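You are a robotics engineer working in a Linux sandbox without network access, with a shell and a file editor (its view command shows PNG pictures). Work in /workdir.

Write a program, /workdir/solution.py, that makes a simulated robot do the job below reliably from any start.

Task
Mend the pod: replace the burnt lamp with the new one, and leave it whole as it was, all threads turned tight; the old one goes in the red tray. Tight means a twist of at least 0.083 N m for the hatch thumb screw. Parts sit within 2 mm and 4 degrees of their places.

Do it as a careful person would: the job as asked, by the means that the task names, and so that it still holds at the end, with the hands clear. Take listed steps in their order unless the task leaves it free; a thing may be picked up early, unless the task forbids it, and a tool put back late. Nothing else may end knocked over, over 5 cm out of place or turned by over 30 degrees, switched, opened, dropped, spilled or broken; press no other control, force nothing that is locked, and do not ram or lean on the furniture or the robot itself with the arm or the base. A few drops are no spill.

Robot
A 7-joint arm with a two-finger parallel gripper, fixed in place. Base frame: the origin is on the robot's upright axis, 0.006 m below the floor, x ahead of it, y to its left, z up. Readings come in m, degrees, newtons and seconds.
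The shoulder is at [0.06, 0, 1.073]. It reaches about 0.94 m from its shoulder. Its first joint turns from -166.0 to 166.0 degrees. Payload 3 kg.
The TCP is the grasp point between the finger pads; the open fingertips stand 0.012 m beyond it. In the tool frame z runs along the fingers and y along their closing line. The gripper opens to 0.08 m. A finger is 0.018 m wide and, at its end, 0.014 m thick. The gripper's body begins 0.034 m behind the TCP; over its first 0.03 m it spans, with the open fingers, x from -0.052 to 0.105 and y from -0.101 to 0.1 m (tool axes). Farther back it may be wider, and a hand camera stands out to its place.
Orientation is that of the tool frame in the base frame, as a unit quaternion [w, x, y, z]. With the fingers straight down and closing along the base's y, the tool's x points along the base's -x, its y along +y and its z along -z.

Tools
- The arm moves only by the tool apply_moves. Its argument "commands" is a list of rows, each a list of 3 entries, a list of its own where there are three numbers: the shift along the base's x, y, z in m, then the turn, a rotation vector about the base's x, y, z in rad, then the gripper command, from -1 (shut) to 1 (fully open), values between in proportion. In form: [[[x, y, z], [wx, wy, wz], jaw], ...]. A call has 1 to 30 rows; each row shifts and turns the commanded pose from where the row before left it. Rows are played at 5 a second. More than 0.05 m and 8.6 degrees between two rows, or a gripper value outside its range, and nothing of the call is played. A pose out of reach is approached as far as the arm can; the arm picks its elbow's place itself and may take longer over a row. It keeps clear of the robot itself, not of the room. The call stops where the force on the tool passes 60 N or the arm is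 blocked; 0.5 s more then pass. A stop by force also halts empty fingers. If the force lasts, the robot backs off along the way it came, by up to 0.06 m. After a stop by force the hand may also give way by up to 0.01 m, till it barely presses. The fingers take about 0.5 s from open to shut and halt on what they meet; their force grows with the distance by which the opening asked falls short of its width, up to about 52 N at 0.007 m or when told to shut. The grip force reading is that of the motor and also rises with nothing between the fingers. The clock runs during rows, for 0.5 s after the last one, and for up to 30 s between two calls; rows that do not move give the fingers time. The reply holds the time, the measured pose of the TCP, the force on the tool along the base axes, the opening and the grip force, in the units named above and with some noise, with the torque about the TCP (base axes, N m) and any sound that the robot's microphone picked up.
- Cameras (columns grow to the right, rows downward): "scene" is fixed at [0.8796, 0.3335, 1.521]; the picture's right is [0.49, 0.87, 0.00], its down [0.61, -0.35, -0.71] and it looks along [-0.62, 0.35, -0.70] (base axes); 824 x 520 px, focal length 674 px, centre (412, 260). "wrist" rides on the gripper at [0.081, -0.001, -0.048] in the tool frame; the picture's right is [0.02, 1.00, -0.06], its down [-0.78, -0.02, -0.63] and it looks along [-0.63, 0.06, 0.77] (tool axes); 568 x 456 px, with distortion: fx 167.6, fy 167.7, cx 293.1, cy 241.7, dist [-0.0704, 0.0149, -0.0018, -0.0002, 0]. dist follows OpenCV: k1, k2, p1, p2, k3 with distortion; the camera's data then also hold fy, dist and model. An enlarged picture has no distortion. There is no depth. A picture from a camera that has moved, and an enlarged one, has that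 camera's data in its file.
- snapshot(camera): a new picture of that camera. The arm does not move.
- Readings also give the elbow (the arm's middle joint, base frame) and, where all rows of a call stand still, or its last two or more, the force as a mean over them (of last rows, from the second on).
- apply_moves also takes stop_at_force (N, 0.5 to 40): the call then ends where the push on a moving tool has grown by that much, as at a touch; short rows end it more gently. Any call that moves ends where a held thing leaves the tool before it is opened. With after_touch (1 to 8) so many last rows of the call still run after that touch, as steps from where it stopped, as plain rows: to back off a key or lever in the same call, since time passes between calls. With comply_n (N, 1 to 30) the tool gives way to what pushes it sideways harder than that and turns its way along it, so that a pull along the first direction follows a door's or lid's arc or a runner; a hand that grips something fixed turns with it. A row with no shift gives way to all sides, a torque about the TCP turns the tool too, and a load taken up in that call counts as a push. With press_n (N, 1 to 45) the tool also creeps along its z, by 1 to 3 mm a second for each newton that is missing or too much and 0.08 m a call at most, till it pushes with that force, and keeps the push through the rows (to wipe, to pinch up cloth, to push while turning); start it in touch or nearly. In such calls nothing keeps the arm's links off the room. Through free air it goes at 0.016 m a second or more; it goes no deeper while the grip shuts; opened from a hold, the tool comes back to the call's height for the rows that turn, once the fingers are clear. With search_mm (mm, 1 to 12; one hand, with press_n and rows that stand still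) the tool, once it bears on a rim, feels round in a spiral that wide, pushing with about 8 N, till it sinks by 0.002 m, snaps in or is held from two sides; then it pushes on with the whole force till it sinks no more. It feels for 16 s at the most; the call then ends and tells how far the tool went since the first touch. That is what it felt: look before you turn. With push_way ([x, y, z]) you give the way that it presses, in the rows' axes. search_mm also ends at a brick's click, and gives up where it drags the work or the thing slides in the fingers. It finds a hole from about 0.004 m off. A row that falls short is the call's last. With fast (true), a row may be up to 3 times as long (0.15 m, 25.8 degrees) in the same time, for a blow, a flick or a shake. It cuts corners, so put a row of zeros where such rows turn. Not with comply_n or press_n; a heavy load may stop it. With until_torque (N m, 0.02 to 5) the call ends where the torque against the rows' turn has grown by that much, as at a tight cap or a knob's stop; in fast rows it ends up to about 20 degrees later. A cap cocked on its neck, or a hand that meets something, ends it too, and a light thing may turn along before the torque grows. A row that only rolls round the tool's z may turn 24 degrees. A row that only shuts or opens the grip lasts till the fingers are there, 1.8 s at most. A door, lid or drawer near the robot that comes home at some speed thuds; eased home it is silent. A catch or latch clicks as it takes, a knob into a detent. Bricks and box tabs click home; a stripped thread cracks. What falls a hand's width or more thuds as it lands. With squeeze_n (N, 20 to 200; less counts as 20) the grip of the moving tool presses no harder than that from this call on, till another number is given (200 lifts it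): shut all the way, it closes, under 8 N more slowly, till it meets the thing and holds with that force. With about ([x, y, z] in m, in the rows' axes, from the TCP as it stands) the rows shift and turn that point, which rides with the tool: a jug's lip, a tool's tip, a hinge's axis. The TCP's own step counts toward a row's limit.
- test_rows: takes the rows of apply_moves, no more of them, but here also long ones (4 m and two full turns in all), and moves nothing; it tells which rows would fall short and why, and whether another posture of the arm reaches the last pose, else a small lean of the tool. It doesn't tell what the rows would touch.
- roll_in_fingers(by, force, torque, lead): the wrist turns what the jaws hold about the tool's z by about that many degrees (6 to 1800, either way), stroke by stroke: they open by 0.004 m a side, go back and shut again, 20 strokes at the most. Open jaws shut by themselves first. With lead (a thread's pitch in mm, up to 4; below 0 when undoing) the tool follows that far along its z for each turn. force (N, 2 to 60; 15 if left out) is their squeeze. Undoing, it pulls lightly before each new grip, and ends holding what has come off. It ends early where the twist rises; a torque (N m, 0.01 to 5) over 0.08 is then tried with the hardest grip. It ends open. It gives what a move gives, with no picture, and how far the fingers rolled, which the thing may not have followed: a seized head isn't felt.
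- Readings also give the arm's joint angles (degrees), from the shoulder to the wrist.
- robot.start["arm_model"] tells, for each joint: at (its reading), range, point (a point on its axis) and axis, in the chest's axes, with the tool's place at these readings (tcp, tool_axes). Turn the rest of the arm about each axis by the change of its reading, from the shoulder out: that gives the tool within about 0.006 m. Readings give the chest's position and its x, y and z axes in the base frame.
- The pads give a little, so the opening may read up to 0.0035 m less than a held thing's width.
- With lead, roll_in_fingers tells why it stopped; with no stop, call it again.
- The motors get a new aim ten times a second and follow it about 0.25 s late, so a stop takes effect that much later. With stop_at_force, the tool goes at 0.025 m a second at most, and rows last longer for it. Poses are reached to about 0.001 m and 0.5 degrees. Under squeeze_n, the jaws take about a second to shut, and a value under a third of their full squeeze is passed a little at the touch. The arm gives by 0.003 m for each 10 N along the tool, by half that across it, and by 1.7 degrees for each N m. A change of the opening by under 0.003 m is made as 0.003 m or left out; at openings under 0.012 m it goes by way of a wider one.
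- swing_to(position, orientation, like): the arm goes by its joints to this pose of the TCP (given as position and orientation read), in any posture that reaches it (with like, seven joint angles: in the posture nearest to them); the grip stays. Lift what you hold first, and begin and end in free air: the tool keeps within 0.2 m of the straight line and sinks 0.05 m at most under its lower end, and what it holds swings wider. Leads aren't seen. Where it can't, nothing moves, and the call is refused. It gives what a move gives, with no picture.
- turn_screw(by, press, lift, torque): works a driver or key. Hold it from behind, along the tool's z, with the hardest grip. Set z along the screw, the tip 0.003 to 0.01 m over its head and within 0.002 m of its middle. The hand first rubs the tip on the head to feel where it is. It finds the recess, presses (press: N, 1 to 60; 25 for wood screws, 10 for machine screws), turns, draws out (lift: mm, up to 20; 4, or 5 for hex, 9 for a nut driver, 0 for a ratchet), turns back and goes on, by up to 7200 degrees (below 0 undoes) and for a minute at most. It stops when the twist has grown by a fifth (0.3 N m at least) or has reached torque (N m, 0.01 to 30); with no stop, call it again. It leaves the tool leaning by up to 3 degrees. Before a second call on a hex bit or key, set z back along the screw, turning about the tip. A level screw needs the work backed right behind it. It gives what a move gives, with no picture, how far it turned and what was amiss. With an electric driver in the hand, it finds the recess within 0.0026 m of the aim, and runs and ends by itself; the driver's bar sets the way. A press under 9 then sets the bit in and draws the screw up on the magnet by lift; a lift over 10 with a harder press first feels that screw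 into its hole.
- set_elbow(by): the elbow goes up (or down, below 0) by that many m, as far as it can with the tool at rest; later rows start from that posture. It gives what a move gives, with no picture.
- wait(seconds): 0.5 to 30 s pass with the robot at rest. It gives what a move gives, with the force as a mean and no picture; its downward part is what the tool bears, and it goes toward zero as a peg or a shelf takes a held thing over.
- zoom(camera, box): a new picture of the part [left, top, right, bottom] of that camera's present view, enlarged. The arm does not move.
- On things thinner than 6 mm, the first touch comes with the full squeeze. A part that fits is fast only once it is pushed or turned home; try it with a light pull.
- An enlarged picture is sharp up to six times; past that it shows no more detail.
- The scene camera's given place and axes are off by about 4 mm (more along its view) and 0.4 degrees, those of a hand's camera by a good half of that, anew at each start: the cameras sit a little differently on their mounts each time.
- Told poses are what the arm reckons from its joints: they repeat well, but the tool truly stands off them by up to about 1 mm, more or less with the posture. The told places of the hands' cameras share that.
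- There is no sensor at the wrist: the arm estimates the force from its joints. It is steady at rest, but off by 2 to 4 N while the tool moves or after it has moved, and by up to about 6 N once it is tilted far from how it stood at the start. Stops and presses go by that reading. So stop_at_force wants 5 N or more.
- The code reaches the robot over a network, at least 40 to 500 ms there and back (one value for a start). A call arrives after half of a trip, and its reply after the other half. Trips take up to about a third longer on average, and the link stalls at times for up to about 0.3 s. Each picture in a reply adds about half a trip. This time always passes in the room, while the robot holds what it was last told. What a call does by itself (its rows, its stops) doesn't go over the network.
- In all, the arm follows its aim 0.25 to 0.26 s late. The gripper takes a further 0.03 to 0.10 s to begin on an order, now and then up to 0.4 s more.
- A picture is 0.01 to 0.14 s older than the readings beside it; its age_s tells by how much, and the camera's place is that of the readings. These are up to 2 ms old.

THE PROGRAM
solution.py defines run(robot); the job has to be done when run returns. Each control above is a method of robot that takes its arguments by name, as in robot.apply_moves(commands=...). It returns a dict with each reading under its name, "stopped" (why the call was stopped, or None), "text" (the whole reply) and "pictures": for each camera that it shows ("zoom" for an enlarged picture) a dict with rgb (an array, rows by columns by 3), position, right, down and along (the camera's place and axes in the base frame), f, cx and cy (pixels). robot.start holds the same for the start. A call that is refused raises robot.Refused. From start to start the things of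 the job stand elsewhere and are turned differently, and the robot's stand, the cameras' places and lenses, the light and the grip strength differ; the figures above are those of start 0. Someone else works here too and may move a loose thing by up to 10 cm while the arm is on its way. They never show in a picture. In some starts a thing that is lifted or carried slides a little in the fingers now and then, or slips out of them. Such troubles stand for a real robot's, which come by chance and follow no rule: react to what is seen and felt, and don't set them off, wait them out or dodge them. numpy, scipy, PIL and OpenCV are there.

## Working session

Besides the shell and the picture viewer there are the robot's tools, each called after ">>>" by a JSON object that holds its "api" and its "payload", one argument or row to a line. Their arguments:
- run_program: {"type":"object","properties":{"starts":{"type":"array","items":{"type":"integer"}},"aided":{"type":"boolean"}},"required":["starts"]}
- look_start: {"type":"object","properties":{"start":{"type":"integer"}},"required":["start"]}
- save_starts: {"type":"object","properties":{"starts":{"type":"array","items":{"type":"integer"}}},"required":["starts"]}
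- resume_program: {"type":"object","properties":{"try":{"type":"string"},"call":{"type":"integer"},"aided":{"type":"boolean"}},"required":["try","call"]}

Start 0 reads:
time: 0.0
position: [0.0979, 0.3618, 1.0713]
orientation: [0.0, 0.001, 1.0, 0.001]
ft_force: [0.0, 0.0, 0.1]
torque: [0.0, 0.0, 0.0]
width: 0.08
grip_force: 0.1
joint angles: [76.1, -33.3, 7.3, 150.6, 4.6, 62.5, 80.2]
elbow: [0.025, -0.1002, 1.382]
chest position: [0.0001, -0.0001, 1.0731]
chest axes: [[1.0, 0.0, 0.0], [0.0, 1.0, 0.0], [0.0, 0.0, 1.0]]
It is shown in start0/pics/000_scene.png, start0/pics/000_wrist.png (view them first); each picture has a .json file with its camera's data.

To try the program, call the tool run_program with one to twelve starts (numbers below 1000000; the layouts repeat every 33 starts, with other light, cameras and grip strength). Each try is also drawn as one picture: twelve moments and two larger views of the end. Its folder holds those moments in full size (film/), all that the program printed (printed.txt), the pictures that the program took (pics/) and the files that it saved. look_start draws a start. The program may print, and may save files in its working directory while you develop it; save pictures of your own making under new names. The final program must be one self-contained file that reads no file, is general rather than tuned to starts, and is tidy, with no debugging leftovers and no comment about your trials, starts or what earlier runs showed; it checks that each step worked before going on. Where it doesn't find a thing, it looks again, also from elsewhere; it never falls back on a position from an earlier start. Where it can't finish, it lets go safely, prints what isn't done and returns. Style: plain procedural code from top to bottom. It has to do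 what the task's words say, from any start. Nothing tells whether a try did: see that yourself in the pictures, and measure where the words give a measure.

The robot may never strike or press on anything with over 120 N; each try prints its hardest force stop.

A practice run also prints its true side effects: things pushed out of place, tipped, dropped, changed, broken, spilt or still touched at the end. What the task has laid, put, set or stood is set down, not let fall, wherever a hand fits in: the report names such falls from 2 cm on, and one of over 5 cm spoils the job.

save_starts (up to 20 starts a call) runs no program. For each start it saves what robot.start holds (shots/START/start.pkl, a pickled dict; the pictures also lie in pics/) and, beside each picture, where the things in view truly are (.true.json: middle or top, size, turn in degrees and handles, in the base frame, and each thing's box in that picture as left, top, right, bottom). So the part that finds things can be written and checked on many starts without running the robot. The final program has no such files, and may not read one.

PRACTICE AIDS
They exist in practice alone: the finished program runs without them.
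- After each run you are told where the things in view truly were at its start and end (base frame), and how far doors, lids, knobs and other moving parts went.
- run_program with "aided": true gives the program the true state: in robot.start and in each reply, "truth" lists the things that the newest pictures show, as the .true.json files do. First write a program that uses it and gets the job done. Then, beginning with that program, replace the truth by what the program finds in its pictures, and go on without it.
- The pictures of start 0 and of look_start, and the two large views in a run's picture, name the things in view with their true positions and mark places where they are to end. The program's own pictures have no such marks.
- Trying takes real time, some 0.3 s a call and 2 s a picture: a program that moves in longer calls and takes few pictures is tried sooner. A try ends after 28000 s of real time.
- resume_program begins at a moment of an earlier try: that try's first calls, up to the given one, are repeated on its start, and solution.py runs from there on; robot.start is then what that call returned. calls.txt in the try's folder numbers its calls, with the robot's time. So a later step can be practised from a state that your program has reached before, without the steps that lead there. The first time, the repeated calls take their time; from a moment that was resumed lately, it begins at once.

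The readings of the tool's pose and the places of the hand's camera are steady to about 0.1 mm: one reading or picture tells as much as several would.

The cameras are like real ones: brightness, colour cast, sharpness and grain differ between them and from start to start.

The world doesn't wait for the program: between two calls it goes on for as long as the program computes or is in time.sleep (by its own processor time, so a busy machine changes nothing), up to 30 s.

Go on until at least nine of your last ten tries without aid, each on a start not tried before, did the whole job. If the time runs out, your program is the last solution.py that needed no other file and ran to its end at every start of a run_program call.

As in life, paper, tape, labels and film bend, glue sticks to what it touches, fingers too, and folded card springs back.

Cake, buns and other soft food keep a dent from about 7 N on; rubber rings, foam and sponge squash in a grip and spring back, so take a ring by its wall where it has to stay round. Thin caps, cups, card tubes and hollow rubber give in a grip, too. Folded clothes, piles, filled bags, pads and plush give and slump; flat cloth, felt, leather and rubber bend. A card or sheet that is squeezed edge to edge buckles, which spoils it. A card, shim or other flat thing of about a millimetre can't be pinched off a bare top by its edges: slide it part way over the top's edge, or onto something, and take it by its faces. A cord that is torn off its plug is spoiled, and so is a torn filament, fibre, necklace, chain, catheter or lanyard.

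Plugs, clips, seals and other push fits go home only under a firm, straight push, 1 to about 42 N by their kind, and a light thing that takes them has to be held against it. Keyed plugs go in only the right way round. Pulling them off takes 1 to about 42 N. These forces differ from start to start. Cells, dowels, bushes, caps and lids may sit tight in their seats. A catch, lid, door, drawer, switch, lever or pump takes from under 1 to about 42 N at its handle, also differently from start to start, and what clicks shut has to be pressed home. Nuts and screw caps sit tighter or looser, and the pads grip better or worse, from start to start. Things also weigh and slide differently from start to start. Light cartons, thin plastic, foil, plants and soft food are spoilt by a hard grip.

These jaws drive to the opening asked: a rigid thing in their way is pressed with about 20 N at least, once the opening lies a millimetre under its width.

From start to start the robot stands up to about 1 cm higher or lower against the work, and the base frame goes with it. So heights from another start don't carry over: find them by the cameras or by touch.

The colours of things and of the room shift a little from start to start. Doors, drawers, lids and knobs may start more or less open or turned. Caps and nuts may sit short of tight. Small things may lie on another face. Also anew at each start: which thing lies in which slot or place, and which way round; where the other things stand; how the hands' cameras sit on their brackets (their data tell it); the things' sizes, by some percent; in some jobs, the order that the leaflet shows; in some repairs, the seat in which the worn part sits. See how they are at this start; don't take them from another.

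```bash
cd /workdir; ls -laR . | head -50; cat start0/pics/*.json; nproc; free -g; python3 -c "import cv2, scipy, numpy; print(cv2.__version__, scipy.__version__, numpy.__version__)"
```

```text
.:
total 16
drwxr-xr-x  4 agent agent 4096 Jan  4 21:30 .
drwxr-xr-x 22 root  root  4096 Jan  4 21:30 ..
drwxr-xr-x  2 agent agent 4096 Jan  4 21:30 pics
drwxr-xr-x  3 agent agent 4096 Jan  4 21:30 start0

./pics:
total 8
drwxr-xr-x 2 agent agent 4096 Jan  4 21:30 .
drwxr-xr-x 4 agent agent 4096 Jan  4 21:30 ..

./start0:
total 12
drwxr-xr-x 3 agent agent 4096 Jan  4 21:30 .
drwxr-xr-x 4 agent agent 4096 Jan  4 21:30 ..
drwxr-xr-x 2 agent agent 4096 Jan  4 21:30 pics

./start0/pics:
total 960
drwxr-xr-x 2 agent agent   4096 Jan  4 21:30 .
drwxr-xr-x 3 agent agent   4096 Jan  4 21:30 ..
-rw-r--r-- 1 agent agent    195 Jan  1  1970 000_scene.json
-rw-r--r-- 1 agent agent 644319 Jan  1  1970 000_scene.png
-rw-r--r-- 1 agent agent    279 Jan  1  1970 000_wrist.json
-rw-r--r-- 1 agent agent 319062 Jan  1  1970 000_wrist.png
{"position": [0.8796, 0.3335, 1.521], "right": [0.492, 0.8706, 0.0], "down": [0.6134, -0.3466, -0.7097], "along": [-0.6178, 0.3492, -0.7045], "f": 674.1, "cx": 412.0, "cy": 260.0, "age_s": 0.088}{"position": [0.0172, 0.3598, 1.1198], "right": [-0.0195, 0.9977, 0.0649], "down": [0.7768, -0.0258, 0.6293], "along": [0.6295, 0.0627, -0.7745], "f": 167.6, "cx": 293.1, "cy": 241.7, "fy": 167.7, "dist": [-0.0704, 0.0149, -0.0018, -0.0002, 0], "model": "radial", "age_s": 0.093}2
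               total        used        free      shared  buff/cache   available
Mem:               3           0           3           0           0           3
Swap:              0           0           0
4.12.0 1.16.1 2.3.5
```

View /workdir/start0/pics/000_scene.png

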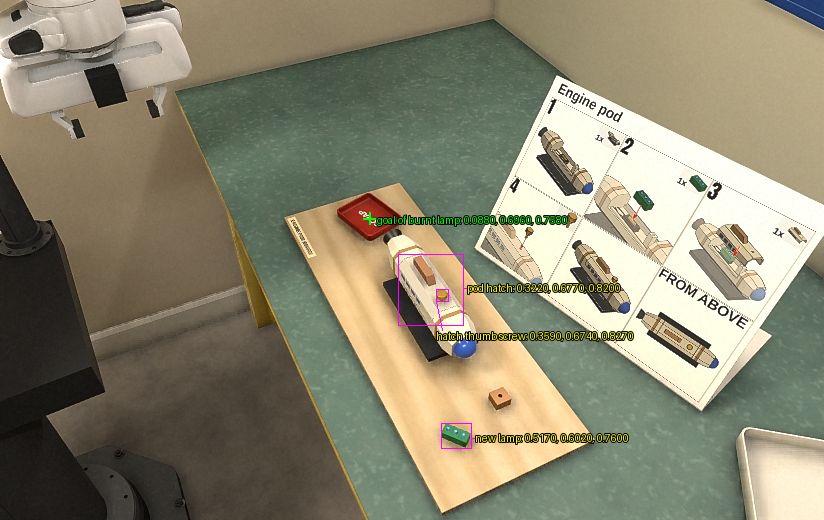

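View /workdir/start0/pics/000_wrist.png

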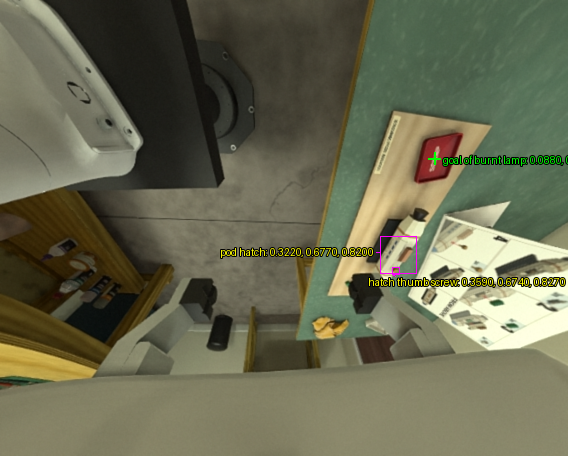

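>>> {"api": "save_starts", "payload": {
  "starts": [0,1,2,3,4,5,6,7,8,9,10,11,12,13,14,15]
}}

```text
shots/0: start.pkl, pics/000_scene.true.json, pics/000_wrist.true.json
shots/1: start.pkl, pics/000_scene.true.json, pics/000_wrist.true.json
shots/2: start.pkl, pics/000_scene.true.json, pics/000_wrist.true.json
shots/3: start.pkl, pics/000_scene.true.json, pics/000_wrist.true.json
shots/4: start.pkl, pics/000_scene.true.json, pics/000_wrist.true.json
shots/5: start.pkl, pics/000_scene.true.json, pics/000_wrist.true.json
shots/6: start.pkl, pics/000_scene.true.json, pics/000_wrist.true.json
shots/7: start.pkl, pics/000_scene.true.json, pics/000_wrist.true.json
shots/8: start.pkl, pics/000_scene.true.json, pics/000_wrist.true.json
shots/9: start.pkl, pics/000_scene.true.json, pics/000_wrist.true.json
shots/10: start.pkl, pics/000_scene.true.json, pics/000_wrist.true.json
shots/11: start.pkl, pics/000_scene.true.json, pics/000_wrist.true.json
shots/12: start.pkl, pics/000_scene.true.json, pics/000_wrist.true.json
shots/13: start.pkl, pics/000_scene.true.json, pics/000_wrist.true.json
shots/14: start.pkl, pics/000_scene.true.json, pics/000_wrist.true.json
shots/15: start.pkl, pics/000_scene.true.json, pics/000_wrist.true.json
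```

>>> {"api": "look_start", "payload": {
  "start": 1
}}

```text
time: 0.0
position: [-0.1131, 0.4451, 1.0957]
orientation: [0.0, 0.0, 1.0, 0.0]
ft_force: [0.0, 0.0, 0.0]
torque: [0.0, 0.0, -0.01]
width: 0.0799
grip_force: 0.1
joint angles: [81.7, -14.8, 27.7, 129.3, 7.6, 64.1, 105.2]
elbow: [0.0207, -0.0049, 1.3971]
chest position: [0.0001, 0.0, 1.0729]
chest axes: [[1.0, 0.0001, 0.0], [-0.0001, 1.0, 0.0], [0.0, 0.0, 1.0]]
pictures: runs/002_start1/pics/000_scene.png, runs/002_start1/pics/000_wrist.png
```

```bash
cd /workdir; cat shots/0/pics/000_scene.true.json; echo; cat shots/0/pics/000_wrist.true.json; echo; python3 -c "
import pickle
d=pickle.load(open('shots/0/start.pkl','rb'))
for k,v in d.items():
    if k=='pictures':
        for c,p in v.items():
            print(c,{a:(b if a!='rgb' else b.shape) for a,b in p.items()})
    else: print(k,repr(v))
"
python3 -c "
from PIL import Image
for g in range(2):
    W=Image.new('RGB',(824*2,520*4))
    for i in range(8):
        W.paste(Image.open(f'shots/{g*8+i}/pics/000_scene.png'),((i%2)*824,(i//2)*520))
    W.save(f'pics/m{g}.png')
"
```

```text
{"time_s": 0.0, "things": [{"name": "pod hatch", "centre": [0.322, 0.677, 0.82], "size": [0.113, 0.048, 0.037], "yaw": -4.0, "tilt": 0, "foot_top_z": [0.802, 0.839], "box": [398, 254, 463, 325]}, {"name": "new lamp", "centre": [0.517, 0.602, 0.76], "size": [0.034, 0.015, 0.012], "yaw": 35.0, "tilt": 0, "foot_top_z": [0.754, 0.767], "box": [441, 423, 471, 448]}, {"name": "hatch thumb screw", "centre": [0.359, 0.674, 0.827], "size": [0.015, 0.015, 0.023], "yaw": 3.0, "tilt": 0, "foot_top_z": [0.816, 0.839], "box": [436, 289, 448, 301]}, {"name": "red tray", "top": [0.088, 0.696, 0.758], "size": [0.086, 0.069], "yaw": -167.0}]}
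{"time_s": 0.0, "things": [{"name": "pod hatch", "centre": [0.322, 0.677, 0.82], "size": [0.113, 0.048, 0.037], "yaw": -4.0, "tilt": 0, "foot_top_z": [0.802, 0.839], "box": [380, 236, 416, 273]}, {"name": "new lamp", "centre": [0.517, 0.602, 0.76], "size": [0.034, 0.015, 0.012], "yaw": 35.0, "tilt": 0, "foot_top_z": [0.754, 0.767]}, {"name": "hatch thumb screw", "centre": [0.359, 0.674, 0.827], "size": [0.015, 0.015, 0.023], "yaw": 3.0, "tilt": 0, "foot_top_z": [0.816, 0.839], "box": [392, 267, 399, 274]}, {"name": "red tray", "top": [0.088, 0.696, 0.758], "size": [0.086, 0.069], "yaw": -167.0}]}
stopped None
text 'time: 0.0\nposition: [0.0979, 0.3618, 1.0713]\norientation: [0.0, 0.001, 1.0, 0.001]\nft_force: [0.0, 0.0, 0.1]\ntorque: [0.0, 0.0, 0.0]\nwidth: 0.08\ngrip_force: 0.1\njoint angles: [76.1, -33.3, 7.3, 150.6, 4.6, 62.5, 80.2]\nelbow: [0.025, -0.1002, 1.382]\nchest position: [0.0001, -0.0001, 1.0731]\nchest axes: [[1.0, 0.0, 0.0], [0.0, 1.0, 0.0], [0.0, 0.0, 1.0]]'
time 0.0
position [0.0979, 0.3618, 1.0713]
orientation [0.0, 0.001, 1.0, 0.001]
ft_force [0.0, 0.0, 0.1]
torque [0.0, 0.0, 0.0]
width 0.08
grip_force 0.1
joint angles [76.1, -33.3, 7.3, 150.6, 4.6, 62.5, 80.2]
elbow [0.025, -0.1002, 1.382]
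chest position [0.0001, -0.0001, 1.0731]
chest axes [[1.0, 0.0, 0.0], [0.0, 1.0, 0.0], [0.0, 0.0, 1.0]]
scene {'position': array([0.8796, 0.3335, 1.521 ]), 'right': array([0.492 , 0.8706, 0.    ]), 'down': array([ 0.6134, -0.3466, -0.7097]), 'along': array([-0.6178,  0.3492, -0.7045]), 'f': 674.1, 'cx': 412.0, 'cy': 260.0, 'age_s': 0.088, 'rgb': (520, 824, 3)}
wrist {'position': array([0.0172, 0.3598, 1.1198]), 'right': array([-0.0195,  0.9977,  0.0649]), 'down': array([ 0.7768, -0.0258,  0.6293]), 'along': array([ 0.6295,  0.0627, -0.7745]), 'f': 167.6, 'cx': 293.1, 'cy': 241.7, 'fy': 167.7, 'dist': array([-0.0704,  0.0149, -0.0018, -0.0002,  0.    ]), 'model': 'radial', 'age_s': 0.093, 'rgb': (456, 568, 3)}
arm_model {'at': [76.12, -33.3, 7.3, 150.58, 4.55, 62.5, 80.25], 'range': [[-164.0, 164.0], [-99.0, 99.0], [-164.0, 164.0], [6.0, 174.0], [-164.0, 164.0], [-33.0, 179.0], [-209.0, 119.0]], 'point': [[0.06, 0.0, 0.0], [0.06, 0.0, 0.0], [0.0184, -0.1684, 0.2641], [0.0246, -0.0995, 0.309], [0.083, 0.2747, 0.2052], [0.083, 0.2747, 0.2052], [0.098, 0.3616, 0.0983]], 'axis': [[0.0, 0.0, 1.0], [-0.9708, 0.2398, 0.0], [-0.1317, -0.533, 0.8358], [-0.9884, 0.1348, -0.0698], [0.1518, 0.8746, -0.4605], [-0.9852, 0.1713, 0.0007], [-0.0005, 0.0014, -1.0]], 'slides': [False, False, False, False, False, False, False], 'tcp': [0.098, 0.3617, -0.0017], 'tool_axes': [[-1.0, 0.002, 0.0005], [0.002, 1.0, 0.0014], [-0.0005, 0.0014, -1.0]]}
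```

>>> {"api": "save_starts", "payload": {
  "starts": [16,17,18,19,20,21,22,23,24,25,26,27,28,29,30,31,32]
}}

```text
shots/16: start.pkl, pics/000_scene.true.json, pics/000_wrist.true.json
shots/17: start.pkl, pics/000_scene.true.json, pics/000_wrist.true.json
shots/18: start.pkl, pics/000_scene.true.json, pics/000_wrist.true.json
shots/19: start.pkl, pics/000_scene.true.json, pics/000_wrist.true.json
shots/20: start.pkl, pics/000_scene.true.json, pics/000_wrist.true.json
shots/21: start.pkl, pics/000_scene.true.json, pics/000_wrist.true.json
shots/22: start.pkl, pics/000_scene.true.json, pics/000_wrist.true.json
shots/23: start.pkl, pics/000_scene.true.json, pics/000_wrist.true.json
shots/24: start.pkl, pics/000_scene.true.json, pics/000_wrist.true.json
shots/25: start.pkl, pics/000_scene.true.json, pics/000_wrist.true.json
shots/26: start.pkl, pics/000_scene.true.json, pics/000_wrist.true.json
shots/27: start.pkl, pics/000_scene.true.json, pics/000_wrist.true.json
shots/28: start.pkl, pics/000_scene.true.json, pics/000_wrist.true.json
shots/29: start.pkl, pics/000_scene.true.json, pics/000_wrist.true.json
shots/30: start.pkl, pics/000_scene.true.json, pics/000_wrist.true.json
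shots/31: start.pkl, pics/000_scene.true.json, pics/000_wrist.true.json
shots/32: start.pkl, pics/000_scene.true.json, pics/000_wrist.true.json
```

View /workdir/pics/m0.png

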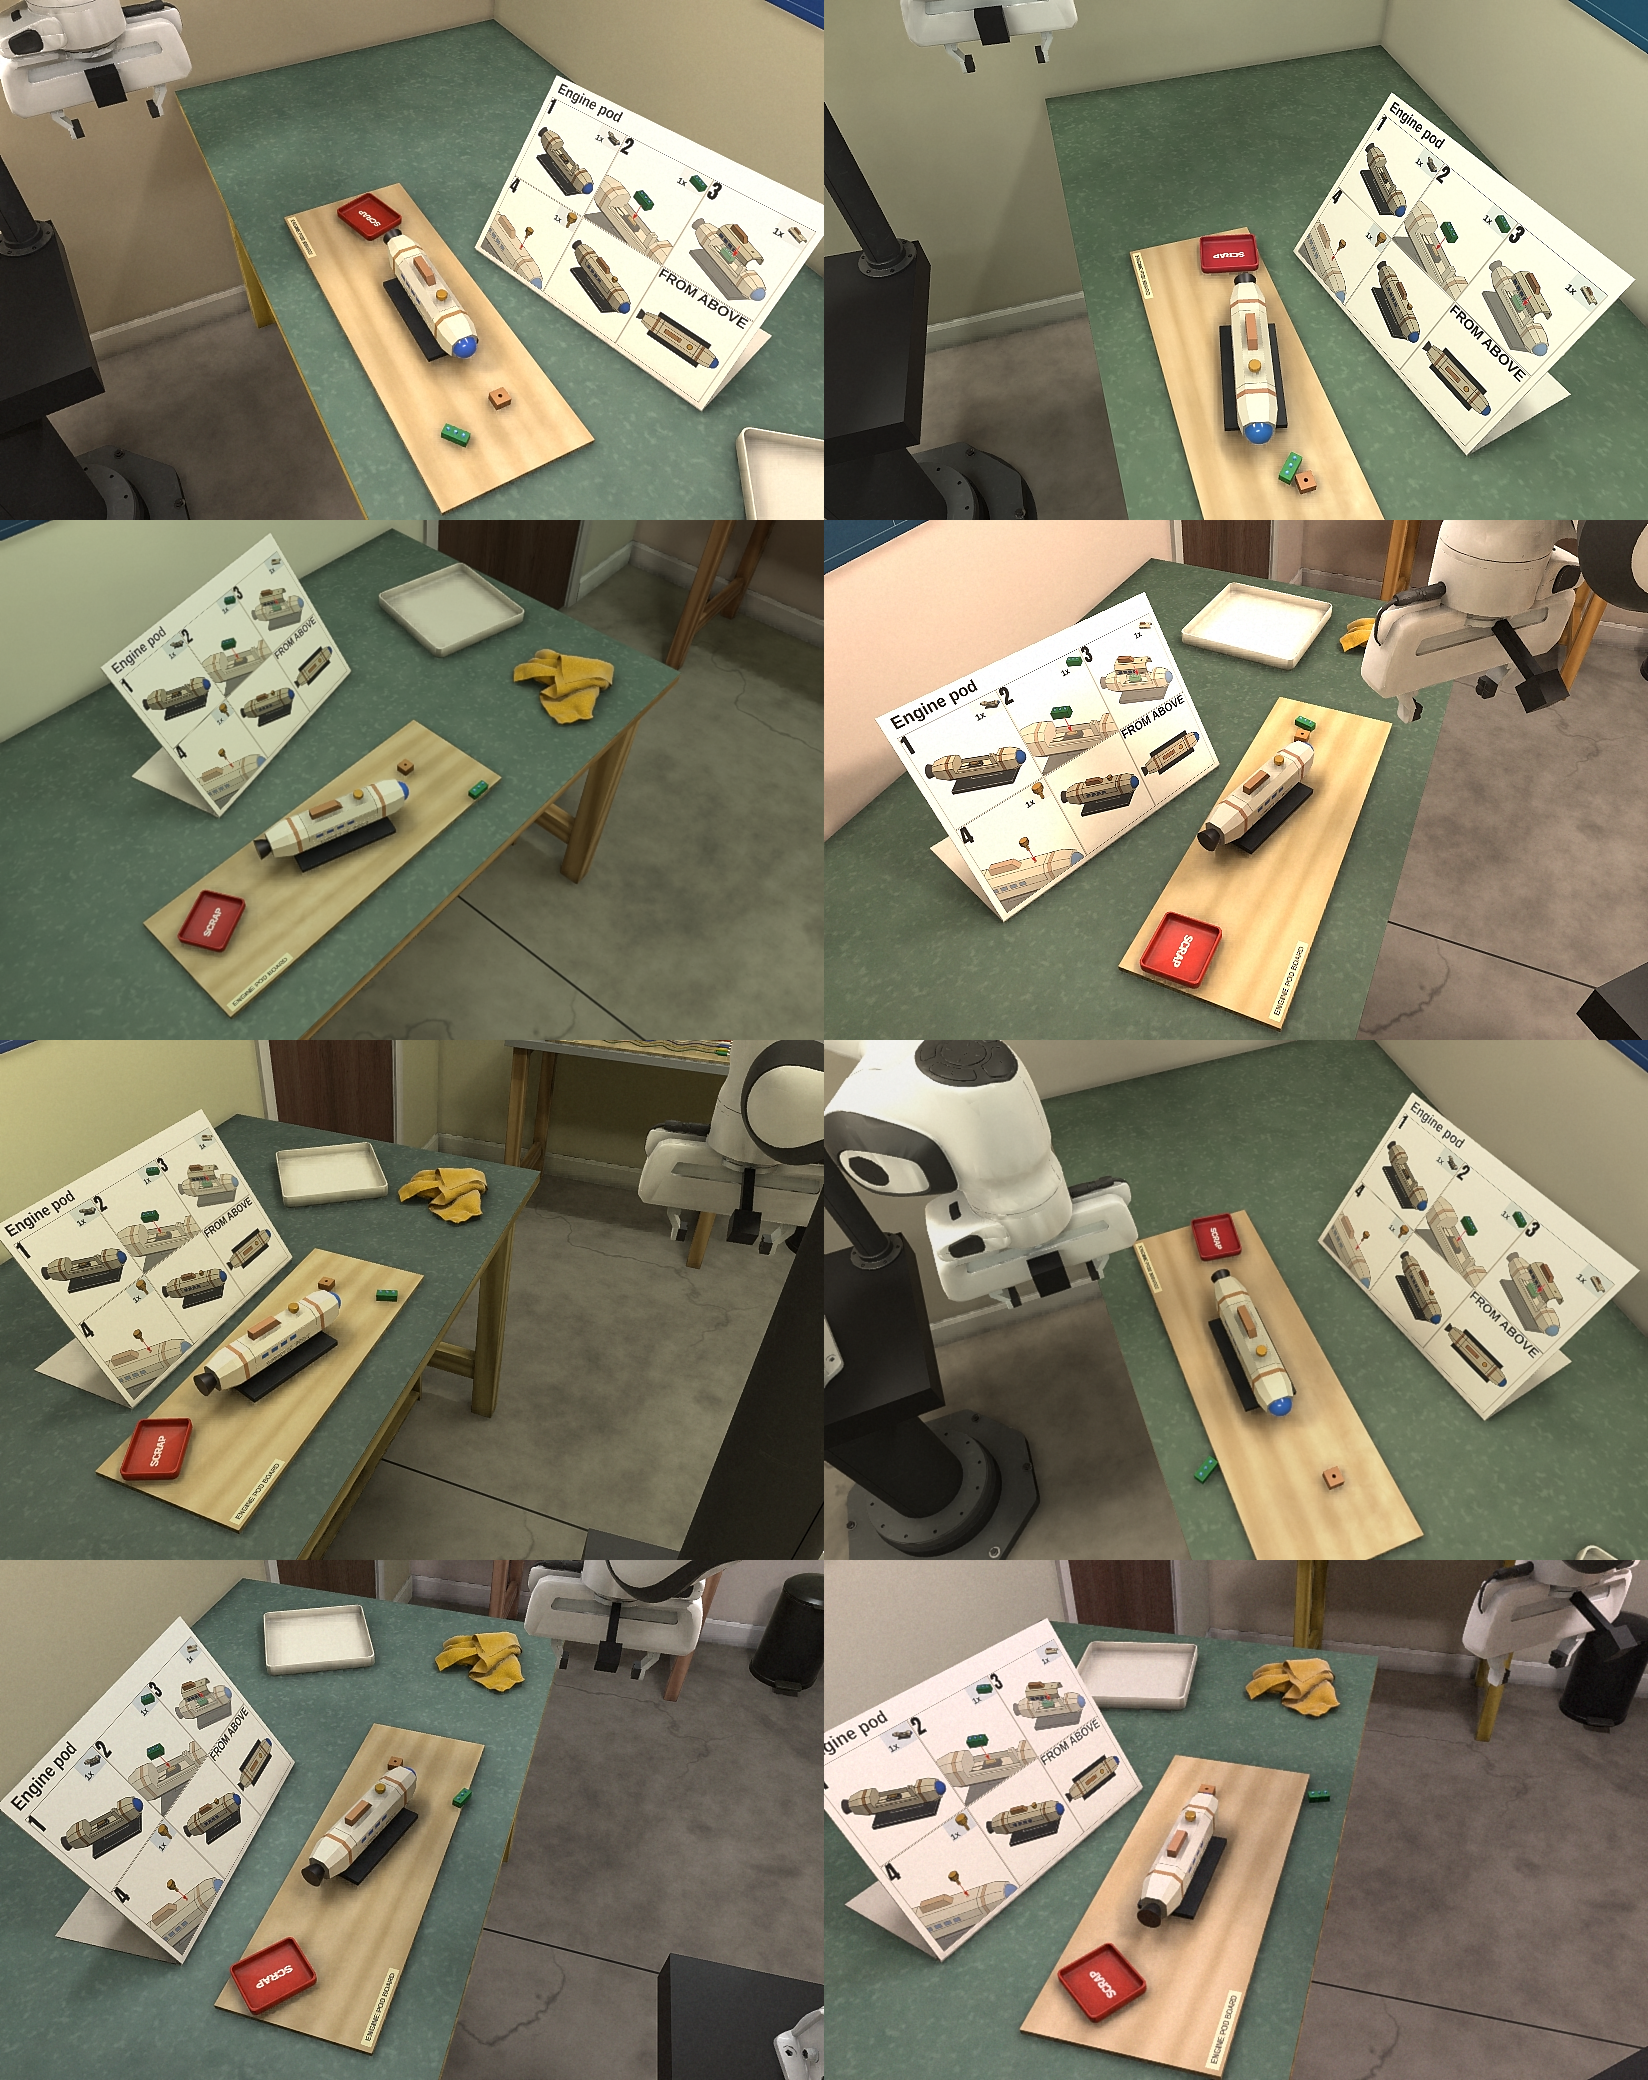

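View /workdir/pics/m1.png

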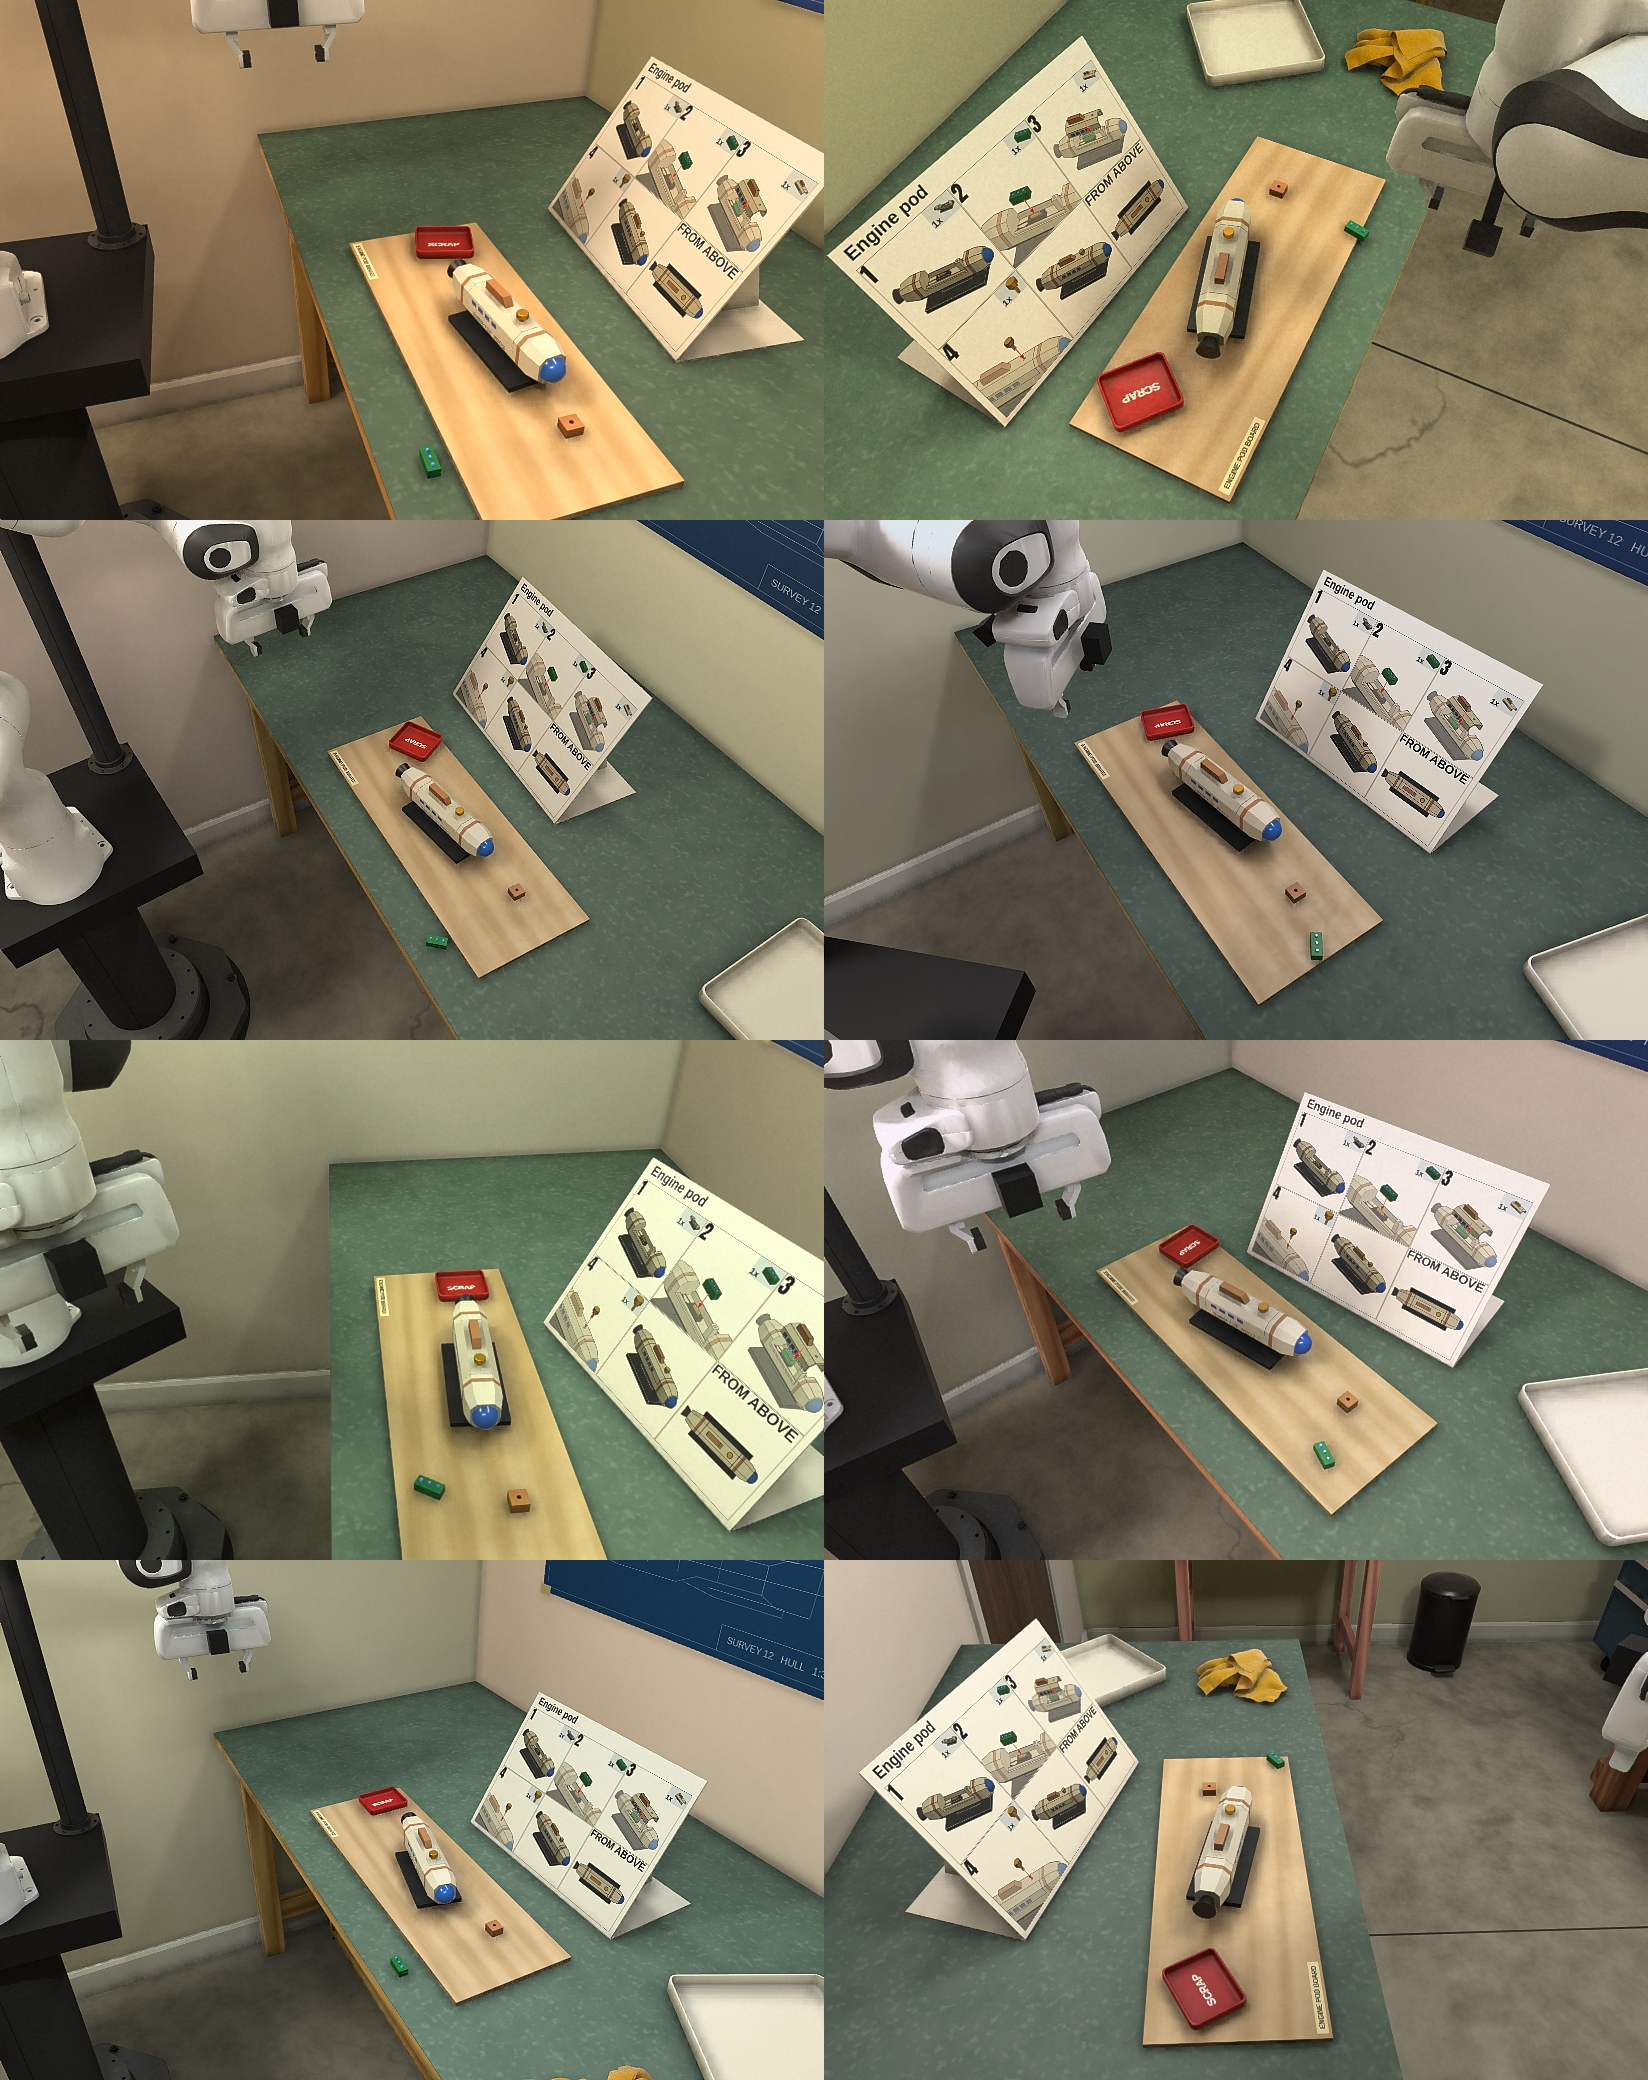

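```bash
cd /workdir; python3 -c "
import json,pickle
for s in range(33):
    t=json.load(open(f'shots/{s}/pics/000_scene.true.json'))['things']
    d=pickle.load(open(f'shots/{s}/start.pkl','rb'))
    print(s,'tcp',d['position'],'cam',d['scene']['position'],d['scene']['f'], d['scene']['rgb'].shape)
    for x in t: print('    ',x['name'],x.get('centre',x.get('top')),x['size'],x['yaw'],x.get('tilt'),x.get('foot_top_z'))
"
```

```text
Traceback (most recent call last):
  File "<string>", line 6, in <module>
    print(s,'tcp',d['position'],'cam',d['scene']['position'],d['scene']['f'], d['scene']['rgb'].shape)
                                      ~^^^^^^^^^
KeyError: 'scene'
```

```bash
cd /workdir; python3 -c "
import json,pickle
for s in range(33):
    t=json.load(open(f'shots/{s}/pics/000_scene.true.json'))['things']
    d=pickle.load(open(f'shots/{s}/start.pkl','rb'))
    p=d['pictures']
    o=f'{s} tcp{d[\"position\"]} f{p[\"scene\"][\"f\"]}'
    for x in t: o+=f' |{x[\"name\"].split()[-1]} {x.get(\"centre\",x.get(\"top\"))} {x[\"yaw\"]:.0f}'+(f' T{x[\"tilt\"]}' if x.get('tilt') else '')
    print(o.replace('0.','.').replace(', ',','))
import collections
S=collections.defaultdict(collections.Counter)
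for s in range(33):
    for x in json.load(open(f'shots/{s}/pics/000_scene.true.json'))['things']: S[x['name']][tuple(x['size'])]+=1
print(S)
"
```

```text
0 tcp[.0979,.3618,1.0713] f674.1 |hatch [.322,.677,.82] -4 |lamp [.517,.602,.76] 35 |screw [.359,.674,.827] 3 |tray [.088,.696,.758] -167
1 tcp[-.1131,.4451,1.0957] f647.5 |hatch [.224,.686,.818] -12 |lamp [.372,.694,.755] 135 |screw [.262,.678,.824] -12 |tray [-.01,.717,.753] -101 |tray [-.01,.717,.757] -101
2 tcp[.0998,.3686,1.0545] f714.3 |hatch [.696,.447,.818] -60 |lamp [.795,.221,.757] 138 |screw [.715,.415,.825] 154 |tray [.529,.618,.754] -13
3 tcp[.3615,.381,1.099] f643.5 |hatch [.593,.46,.816] -63 |lamp [.751,.298,.756] -153 |screw [.61,.427,.823] -80 |tray [.412,.661,.754] 135 |pod [.591,.464,.786] -63 |board [.561,.445,.753] -46 |tray [.412,.661,.758] 135
4 tcp[.3534,.1366,1.06] f714.3 |hatch [.306,.699,.823] -23 |lamp [.505,.597,.761] -76 |screw [.341,.684,.829] -23 |tray [.096,.772,.759] 20
5 tcp[.3162,.4529,1.0716] f631.0 |hatch [.332,.693,.829] -3 |lamp [.47,.559,.756] 119 |screw [.371,.691,.836] 168 |tray [.08,.742,.763] -10 |pod [.328,.694,.797] -3 |board [.348,.695,.762] -3
6 tcp[.3502,.3842,1.0546] f662.6 |hatch [.247,.672,.819] -18 |lamp [.372,.549,.758] 159 |screw [.283,.66,.826] 177 |tray [-.015,.719,.755] 137 |pod [.243,.674,.788] -18 |board [.227,.658,.754] -3
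7 tcp[.4837,.0382,1.0652] f693.3 |hatch [.637,.428,.823] -42 |lamp [.711,.161,.754] -109 |screw [.664,.404,.83] -86 |tray [.505,.591,.762] 13
8 tcp[.0528,.4458,1.0837] f704.3 |hatch [.272,.67,.809] 9 |lamp [.427,.523,.742] -1 |screw [.308,.676,.816] 48 |tray [.013,.676,.748] 75 |tray [.013,.676,.752] 75 |pod [.268,.67,.779] 9 |board [.243,.652,.747] 2
9 tcp[.3529,.4343,1.0696] f714.3 |hatch [.364,.716,.821] 14 |lamp [.53,.573,.761] 75 |screw [.4,.725,.828] -173 |tray [.171,.751,.759] 137 |pod [.36,.715,.791] 14 |board [.376,.689,.757] -3
10 tcp[.0675,.487,1.0534] f714.3 |hatch [.38,.625,.815] 3 |lamp [.567,.468,.746] 43 |screw [.417,.627,.823] 9 |tray [.167,.709,.753] -157 |tray [.167,.709,.757] -157 |pod [.375,.625,.785] 3
11 tcp[.2075,.4655,1.0553] f594.1 |hatch [.38,.537,.825] -37 |lamp [.556,.313,.762] 97 |screw [.411,.514,.832] -159 |tray [.237,.726,.76] -154 |pod [.377,.539,.794] -37 |board [.362,.511,.758] -46 |tray [.237,.726,.764] -154
12 tcp[.5366,-.02,1.0546] f681.7 |hatch [.631,.42,.81] -42 |lamp [.716,.242,.749] -162 |screw [.659,.395,.817] -120 |tray [.458,.585,.746] 50
13 tcp[.2885,.3901,1.1172] f608.0 |hatch [.265,.674,.823] 20 |lamp [.517,.643,.762] -11 |screw [.301,.687,.829] 177 |tray [.036,.701,.76] -75 |pod [.261,.673,.792] 20
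14 tcp[-.0173,.4842,1.0869] f714.3 |hatch [.325,.753,.823] -10 |lamp [.51,.614,.752] 1 |screw [.362,.746,.829] -10 |tray [.042,.782,.759] 93 |tray [.042,.782,.763] 93
15 tcp[.3548,.1918,1.1072] f644.8 |hatch [.765,.363,.812] -55 |lamp [.888,.12,.751] -10 |screw [.786,.332,.818] -55 |tray [.622,.537,.749] -14
16 tcp[.2378,.4428,1.0634] f64.2 |hatch [.675,.397,.816] -67 |lamp [.77,.187,.756] 85 |screw [.689,.362,.823] 39 |tray [.559,.595,.754] -137
17 tcp[.2089,.4136,1.0428] f714.3 |hatch [.303,.725,.813] -9 |lamp [.579,.602,.753] -63 |screw [.341,.719,.82] -9 |tray [.08,.734,.75] -121 |pod [.299,.726,.783] -9 |board [.3,.692,.749] -3
18 tcp[-.1436,.4332,1.0554] f714.3 |hatch [.297,.733,.808] -8 |lamp [.508,.676,.746] 169 |screw [.335,.727,.816] -126 |tray [.044,.741,.744] -103
19 tcp[.4669,.1309,1.01] f658.3 |hatch [.706,.421,.811] -27 |lamp [.794,.224,.749] -22 |screw [.74,.404,.818] 125 |tray [.545,.606,.747] 116 |pod [.702,.423,.78] -27
20 tcp[.3741,.3088,1.0955] f569.6 |hatch [.23,.671,.814] -18 |lamp [.491,.635,.753] 146 |screw [.266,.659,.821] 99 |tray [.023,.73,.751] -59
21 tcp[.0975,.4102,1.1004] f602.8 |hatch [.258,.699,.807] 10 |lamp [.49,.686,.749] -151 |screw [.294,.705,.813] 10 |tray [-.011,.761,.747] 108
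22 tcp[-.1096,.4768,1.0226] f714.3 |hatch [.212,.732,.821] -7 |lamp [.417,.566,.752] -146 |screw [.249,.727,.828] 73 |tray [.001,.739,.759] -29 |tray [.001,.739,.764] -29
23 tcp[-.137,.4653,1.0781] f714.3 |hatch [.267,.744,.807] 5 |lamp [.497,.661,.746] -52 |screw [.305,.747,.813] -159 |tray [.047,.776,.744] -81
24 tcp[.5457,-.0045,1.1163] f633.0 |hatch [.621,.403,.814] -28 |lamp [.753,.15,.756] 19 |screw [.653,.386,.821] -28 |tray [.45,.546,.753] 168
25 tcp[.2241,.3963,1.0577] f71.2 |hatch [.318,.674,.82] -6 |lamp [.56,.522,.749] -175 |screw [.356,.67,.828] -172 |tray [.099,.678,.756] -13 |pod [.313,.674,.789] -6 |board [.328,.649,.755] -2 |tray [.099,.678,.76] -13
26 tcp[.3212,.4478,1.041] f674.6 |hatch [.238,.643,.823] 8 |lamp [.449,.54,.762] 166 |screw [.276,.649,.83] 140 |tray [-.02,.685,.76] -99 |pod [.234,.642,.793] 8 |board [.221,.64,.759] -2
27 tcp[.0878,.4221,1.0458] f714.3 |hatch [.216,.688,.816] 12 |lamp [.396,.757,.756] -165 |screw [.253,.696,.823] 12 |tray [-.003,.738,.754] 139 |pod [.212,.688,.786] 12 |board [.207,.689,.752] -3 |tray [-.003,.738,.757] 139
28 tcp[.393,.12,1.0981] f638.5 |hatch [.357,.702,.815] 9 |lamp [.611,.587,.756] -179 |screw [.393,.708,.821] 9 |tray [.098,.741,.753] 176
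29 tcp[.4306,.2245,1.005] f714.3 |hatch [.317,.747,.808] -13 |lamp [.557,.582,.738] -123 |screw [.353,.739,.815] -1 |tray [.118,.771,.744] -125
30 tcp[.3861,.3292,1.1075] f714.3 |hatch [.635,.303,.815] -36 |lamp [.762,.1,.754] 55 |screw [.665,.281,.822] -156 |tray [.488,.491,.752] 81 |tray [.488,.491,.755] 81 |pod [.631,.306,.784] -36 |board [.635,.277,.751] -50
31 tcp[.1352,.3621,1.0653] f695.7 |hatch [.228,.664,.816] -2 |lamp [.379,.591,.757] 36 |screw [.265,.663,.824] -13 |tray [-.014,.692,.754] -157 |pod [.224,.665,.786] -2 |board [.238,.659,.753] 4
32 tcp[.3951,.3963,1.0386] f645.6 |hatch [.25,.728,.82] -6 |lamp [.465,.667,.758] -140 |screw [.288,.724,.826] -6 |tray [-.01,.739,.756] -170 |pod [.245,.728,.789] -6
defaultdict(<class 'collections.Counter'>, {'pod hatch': Counter({(0.115, 0.048, 0.038): 8, (0.114, 0.048, 0.037): 5, (0.117, 0.049, 0.038): 4, (0.118, 0.05, 0.039): 3, (0.116, 0.049, 0.038): 3, (0.113, 0.048, 0.037): 2, (0.11, 0.046, 0.036): 2, (0.113, 0.047, 0.037): 2, (0.112, 0.047, 0.037): 1, (0.111, 0.047, 0.037): 1, (0.111, 0.047, 0.036): 1, (0.115, 0.049, 0.038): 1}), 'new lamp': Counter({(0.034, 0.015, 0.012): 11, (0.035, 0.016, 0.013): 9, (0.035, 0.015, 0.013): 6, (0.036, 0.016, 0.013): 4, (0.033, 0.015, 0.012): 2, (0.035, 0.015, 0.012): 1}), 'hatch thumb screw': Counter({(0.015, 0.015, 0.023): 16, (0.016, 0.016, 0.024): 7, (0.016, 0.016, 0.023): 6, (0.015, 0.015, 0.022): 4}), 'red tray': Counter({(0.087, 0.068): 2, (0.086, 0.069): 1, (0.094, 0.074, 0.015): 1, (0.08, 0.066): 1, (0.08, 0.073): 1, (0.085, 0.08, 0.016): 1, (0.088, 0.067): 1, (0.088, 0.069): 1, (0.085, 0.071): 1, (0.081, 0.071): 1, (0.085, 0.072): 1, (0.091, 0.078, 0.016): 1, (0.086, 0.075): 1, (0.083, 0.074): 1, (0.089, 0.08, 0.017): 1, (0.086, 0.067): 1, (0.092, 0.073, 0.017): 1, (0.079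, 0.068): 1, (0.086, 0.07): 1, (0.083, 0.067): 1, (0.089, 0.073, 0.015): 1, (0.088, 0.072): 1, (0.081, 0.073): 1, (0.084, 0.067): 1, (0.086, 0.068): 1, (0.08, 0.07): 1, (0.09, 0.069): 1, (0.083, 0.071): 1, (0.089, 0.077, 0.017): 1, (0.079, 0.071): 1, (0.081, 0.075): 1, (0.083, 0.064): 1, (0.089, 0.069, 0.017): 1, (0.078, 0.071): 1, (0.09, 0.068): 1, (0.096, 0.074, 0.015): 1, (0.091, 0.073): 1, (0.084, 0.065): 1, (0.082, 0.066): 1, (0.087, 0.072, 0.015): 1, (0.088, 0.07): 1, (0.078, 0.072): 1}), 'engine pod': Counter({(0.263, 0.083, 0.075): 4, (0.258, 0.081, 0.073): 3, (0.255, 0.08, 0.073): 2, (0.253, 0.08, 0.072): 2, (0.266, 0.084, 0.076): 1, (0.26, 0.082, 0.074): 1, (0.248, 0.078, 0.071): 1, (0.256, 0.081, 0.073): 1, (0.256, 0.08, 0.073): 1}), 'engine pod board': Counter({(0.612, 0.215, 0.024): 1, (0.643, 0.221, 0.025): 1, (0.605, 0.212, 0.022): 1, (0.574, 0.221, 0.022): 1, (0.565, 0.226, 0.023): 1, (0.596, 0.222, 0.022): 1, (0.605, 0.217, 0.022): 1, (0.56, 0.205, 0.024): 1, (0.648, 0.23, 0.024): 1, (0.571, 0.216, 0.023): 1, (0.647, 0.214, 0.025): 1, (0.618, 0.204, 0.023): 1})})
```

```bash
mkdir -p /workdir/dev; cd /workdir; cat > dev/base.py <<'EOF'
import pickle
import numpy as np
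import cv2
from scipy.spatial.transform import Rotation as Rot

STATE = {}

def rot_of(r):
    w, x, y, z = r["orientation"]
    return Rot.from_quat([x, y, z, w]).as_matrix()

def down(yaw, tilt=0.0):
    """tool x horizontal at angle yaw (rad); tilt about tool y"""
    c, s = np.cos(yaw), np.sin(yaw)
    R = np.array([[c, s, 0], [s, -c, 0], [0, 0, -1.0]])
    return R @ Rot.from_rotvec([0, tilt, 0]).as_matrix()

def keep(r, tag=""):
    STATE["r"] = r
    print(tag, "t=%.1f" % r["time"], "p", r["position"], "F", r["ft_force"], "T", r["torque"], "w", r["width"], "g", r["grip_force"], "stop", r["stopped"], "j", r["joint angles"])
    extra = [l for l in r["text"].split("\n") if l.split(":")[0] not in ("time","position","orientation","ft_force","torque","width","grip_force","joint angles","elbow","chest position","chest axes")]
    if extra: print("     ", extra)
    return r

def go(robot, p, R=None, jaw=None, step=0.04, tag="go", **kw):
    r = STATE["r"]
    p0, R0 = np.array(r["position"]), rot_of(r)
    if jaw is not None: STATE["jaw"] = jaw
    d = np.array(p) - p0
    w = np.zeros(3) if R is None else Rot.from_matrix(R @ R0.T).as_rotvec()
    n = int(max(1, np.ceil(np.linalg.norm(d) / step), np.ceil(np.linalg.norm(w) / 0.14)))
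    rows = [[list(map(float, d / n)), list(map(float, w / n)), float(STATE["jaw"])]] * n
    for i in range(0, n, 30):
        r = keep(robot.apply_moves(commands=rows[i:i + 30], **kw), tag)
    return r

def jaw_of(w): return w / 0.04 - 1

def grip(robot, jaw, **kw):
    STATE["jaw"] = jaw
    return keep(robot.apply_moves(commands=[[[0,0,0],[0,0,0],float(jaw)]], **kw), "grip")

def project(c, P):
    d = np.atleast_2d(P) - c["position"]
    x, y, z = d @ c["right"], d @ c["down"], d @ c["along"]
    x, y = x / z, y / z
    if "dist" in c:
        k1, k2, p1, p2, k3 = c["dist"]
        r2 = x * x + y * y
        g = 1 + k1 * r2 + k2 * r2 ** 2 + k3 * r2 ** 3
        x, y = x * g + 2 * p1 * x * y + p2 * (r2 + 2 * x * x), y * g + p1 * (r2 + 2 * y * y) + 2 * p2 * x * y
    return np.stack([c["f"] * x + c["cx"], c.get("fy", c["f"]) * y + c["cy"]], -1)

def truth(r, name):
    for t in r["truth"] if isinstance(r["truth"], list) else r["truth"]["things"]:
        if t["name"] == name: return t

def save(name, r):
    pickle.dump(r, open(name + ".pkl", "wb"))
EOF
cat > dev/e1.py <<'EOF'

def run(robot):
    r = keep(robot.start); STATE["jaw"] = 1
    print(r["truth"])
    sc = r["pictures"]["scene"]
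    h = truth(r, "pod hatch"); l = truth(r, "new lamp"); s = truth(r, "hatch thumb screw")
    for box in ([470,70,680,280],[580,140,824,320],[470,170,730,400],[370,220,500,370],[420,370,540,460]):
        z = robot.zoom(camera="scene", box=box); print(z["text"]); print({k:(v if k!="rgb" else v.shape) for k,v in z["pictures"]["zoom"].items()}, list(z.keys()), list(z["pictures"]))
    yaw = np.radians(h["yaw"]) + np.pi
    r = go(robot, np.array(s["centre"]) + [0,0,0.1], down(yaw))
    print(list(r.keys()), list(r["pictures"]), r["truth"])
    r = go(robot, np.array(s["centre"]) + [0,0,0.04], down(yaw))
    z = robot.snapshot(camera="wrist")
    u, v = project(z["pictures"]["wrist"], s["centre"])[0]
    for b in (100, 40):
        z = robot.zoom(camera="wrist", box=[int(u-b),int(v-b),int(u+b),int(v+b)]); print({k:(v if k!="rgb" else v.shape) for k,v in z["pictures"]["zoom"].items()})
EOF
cat dev/base.py dev/e1.py > solution.py
```

```text
(no output)
```

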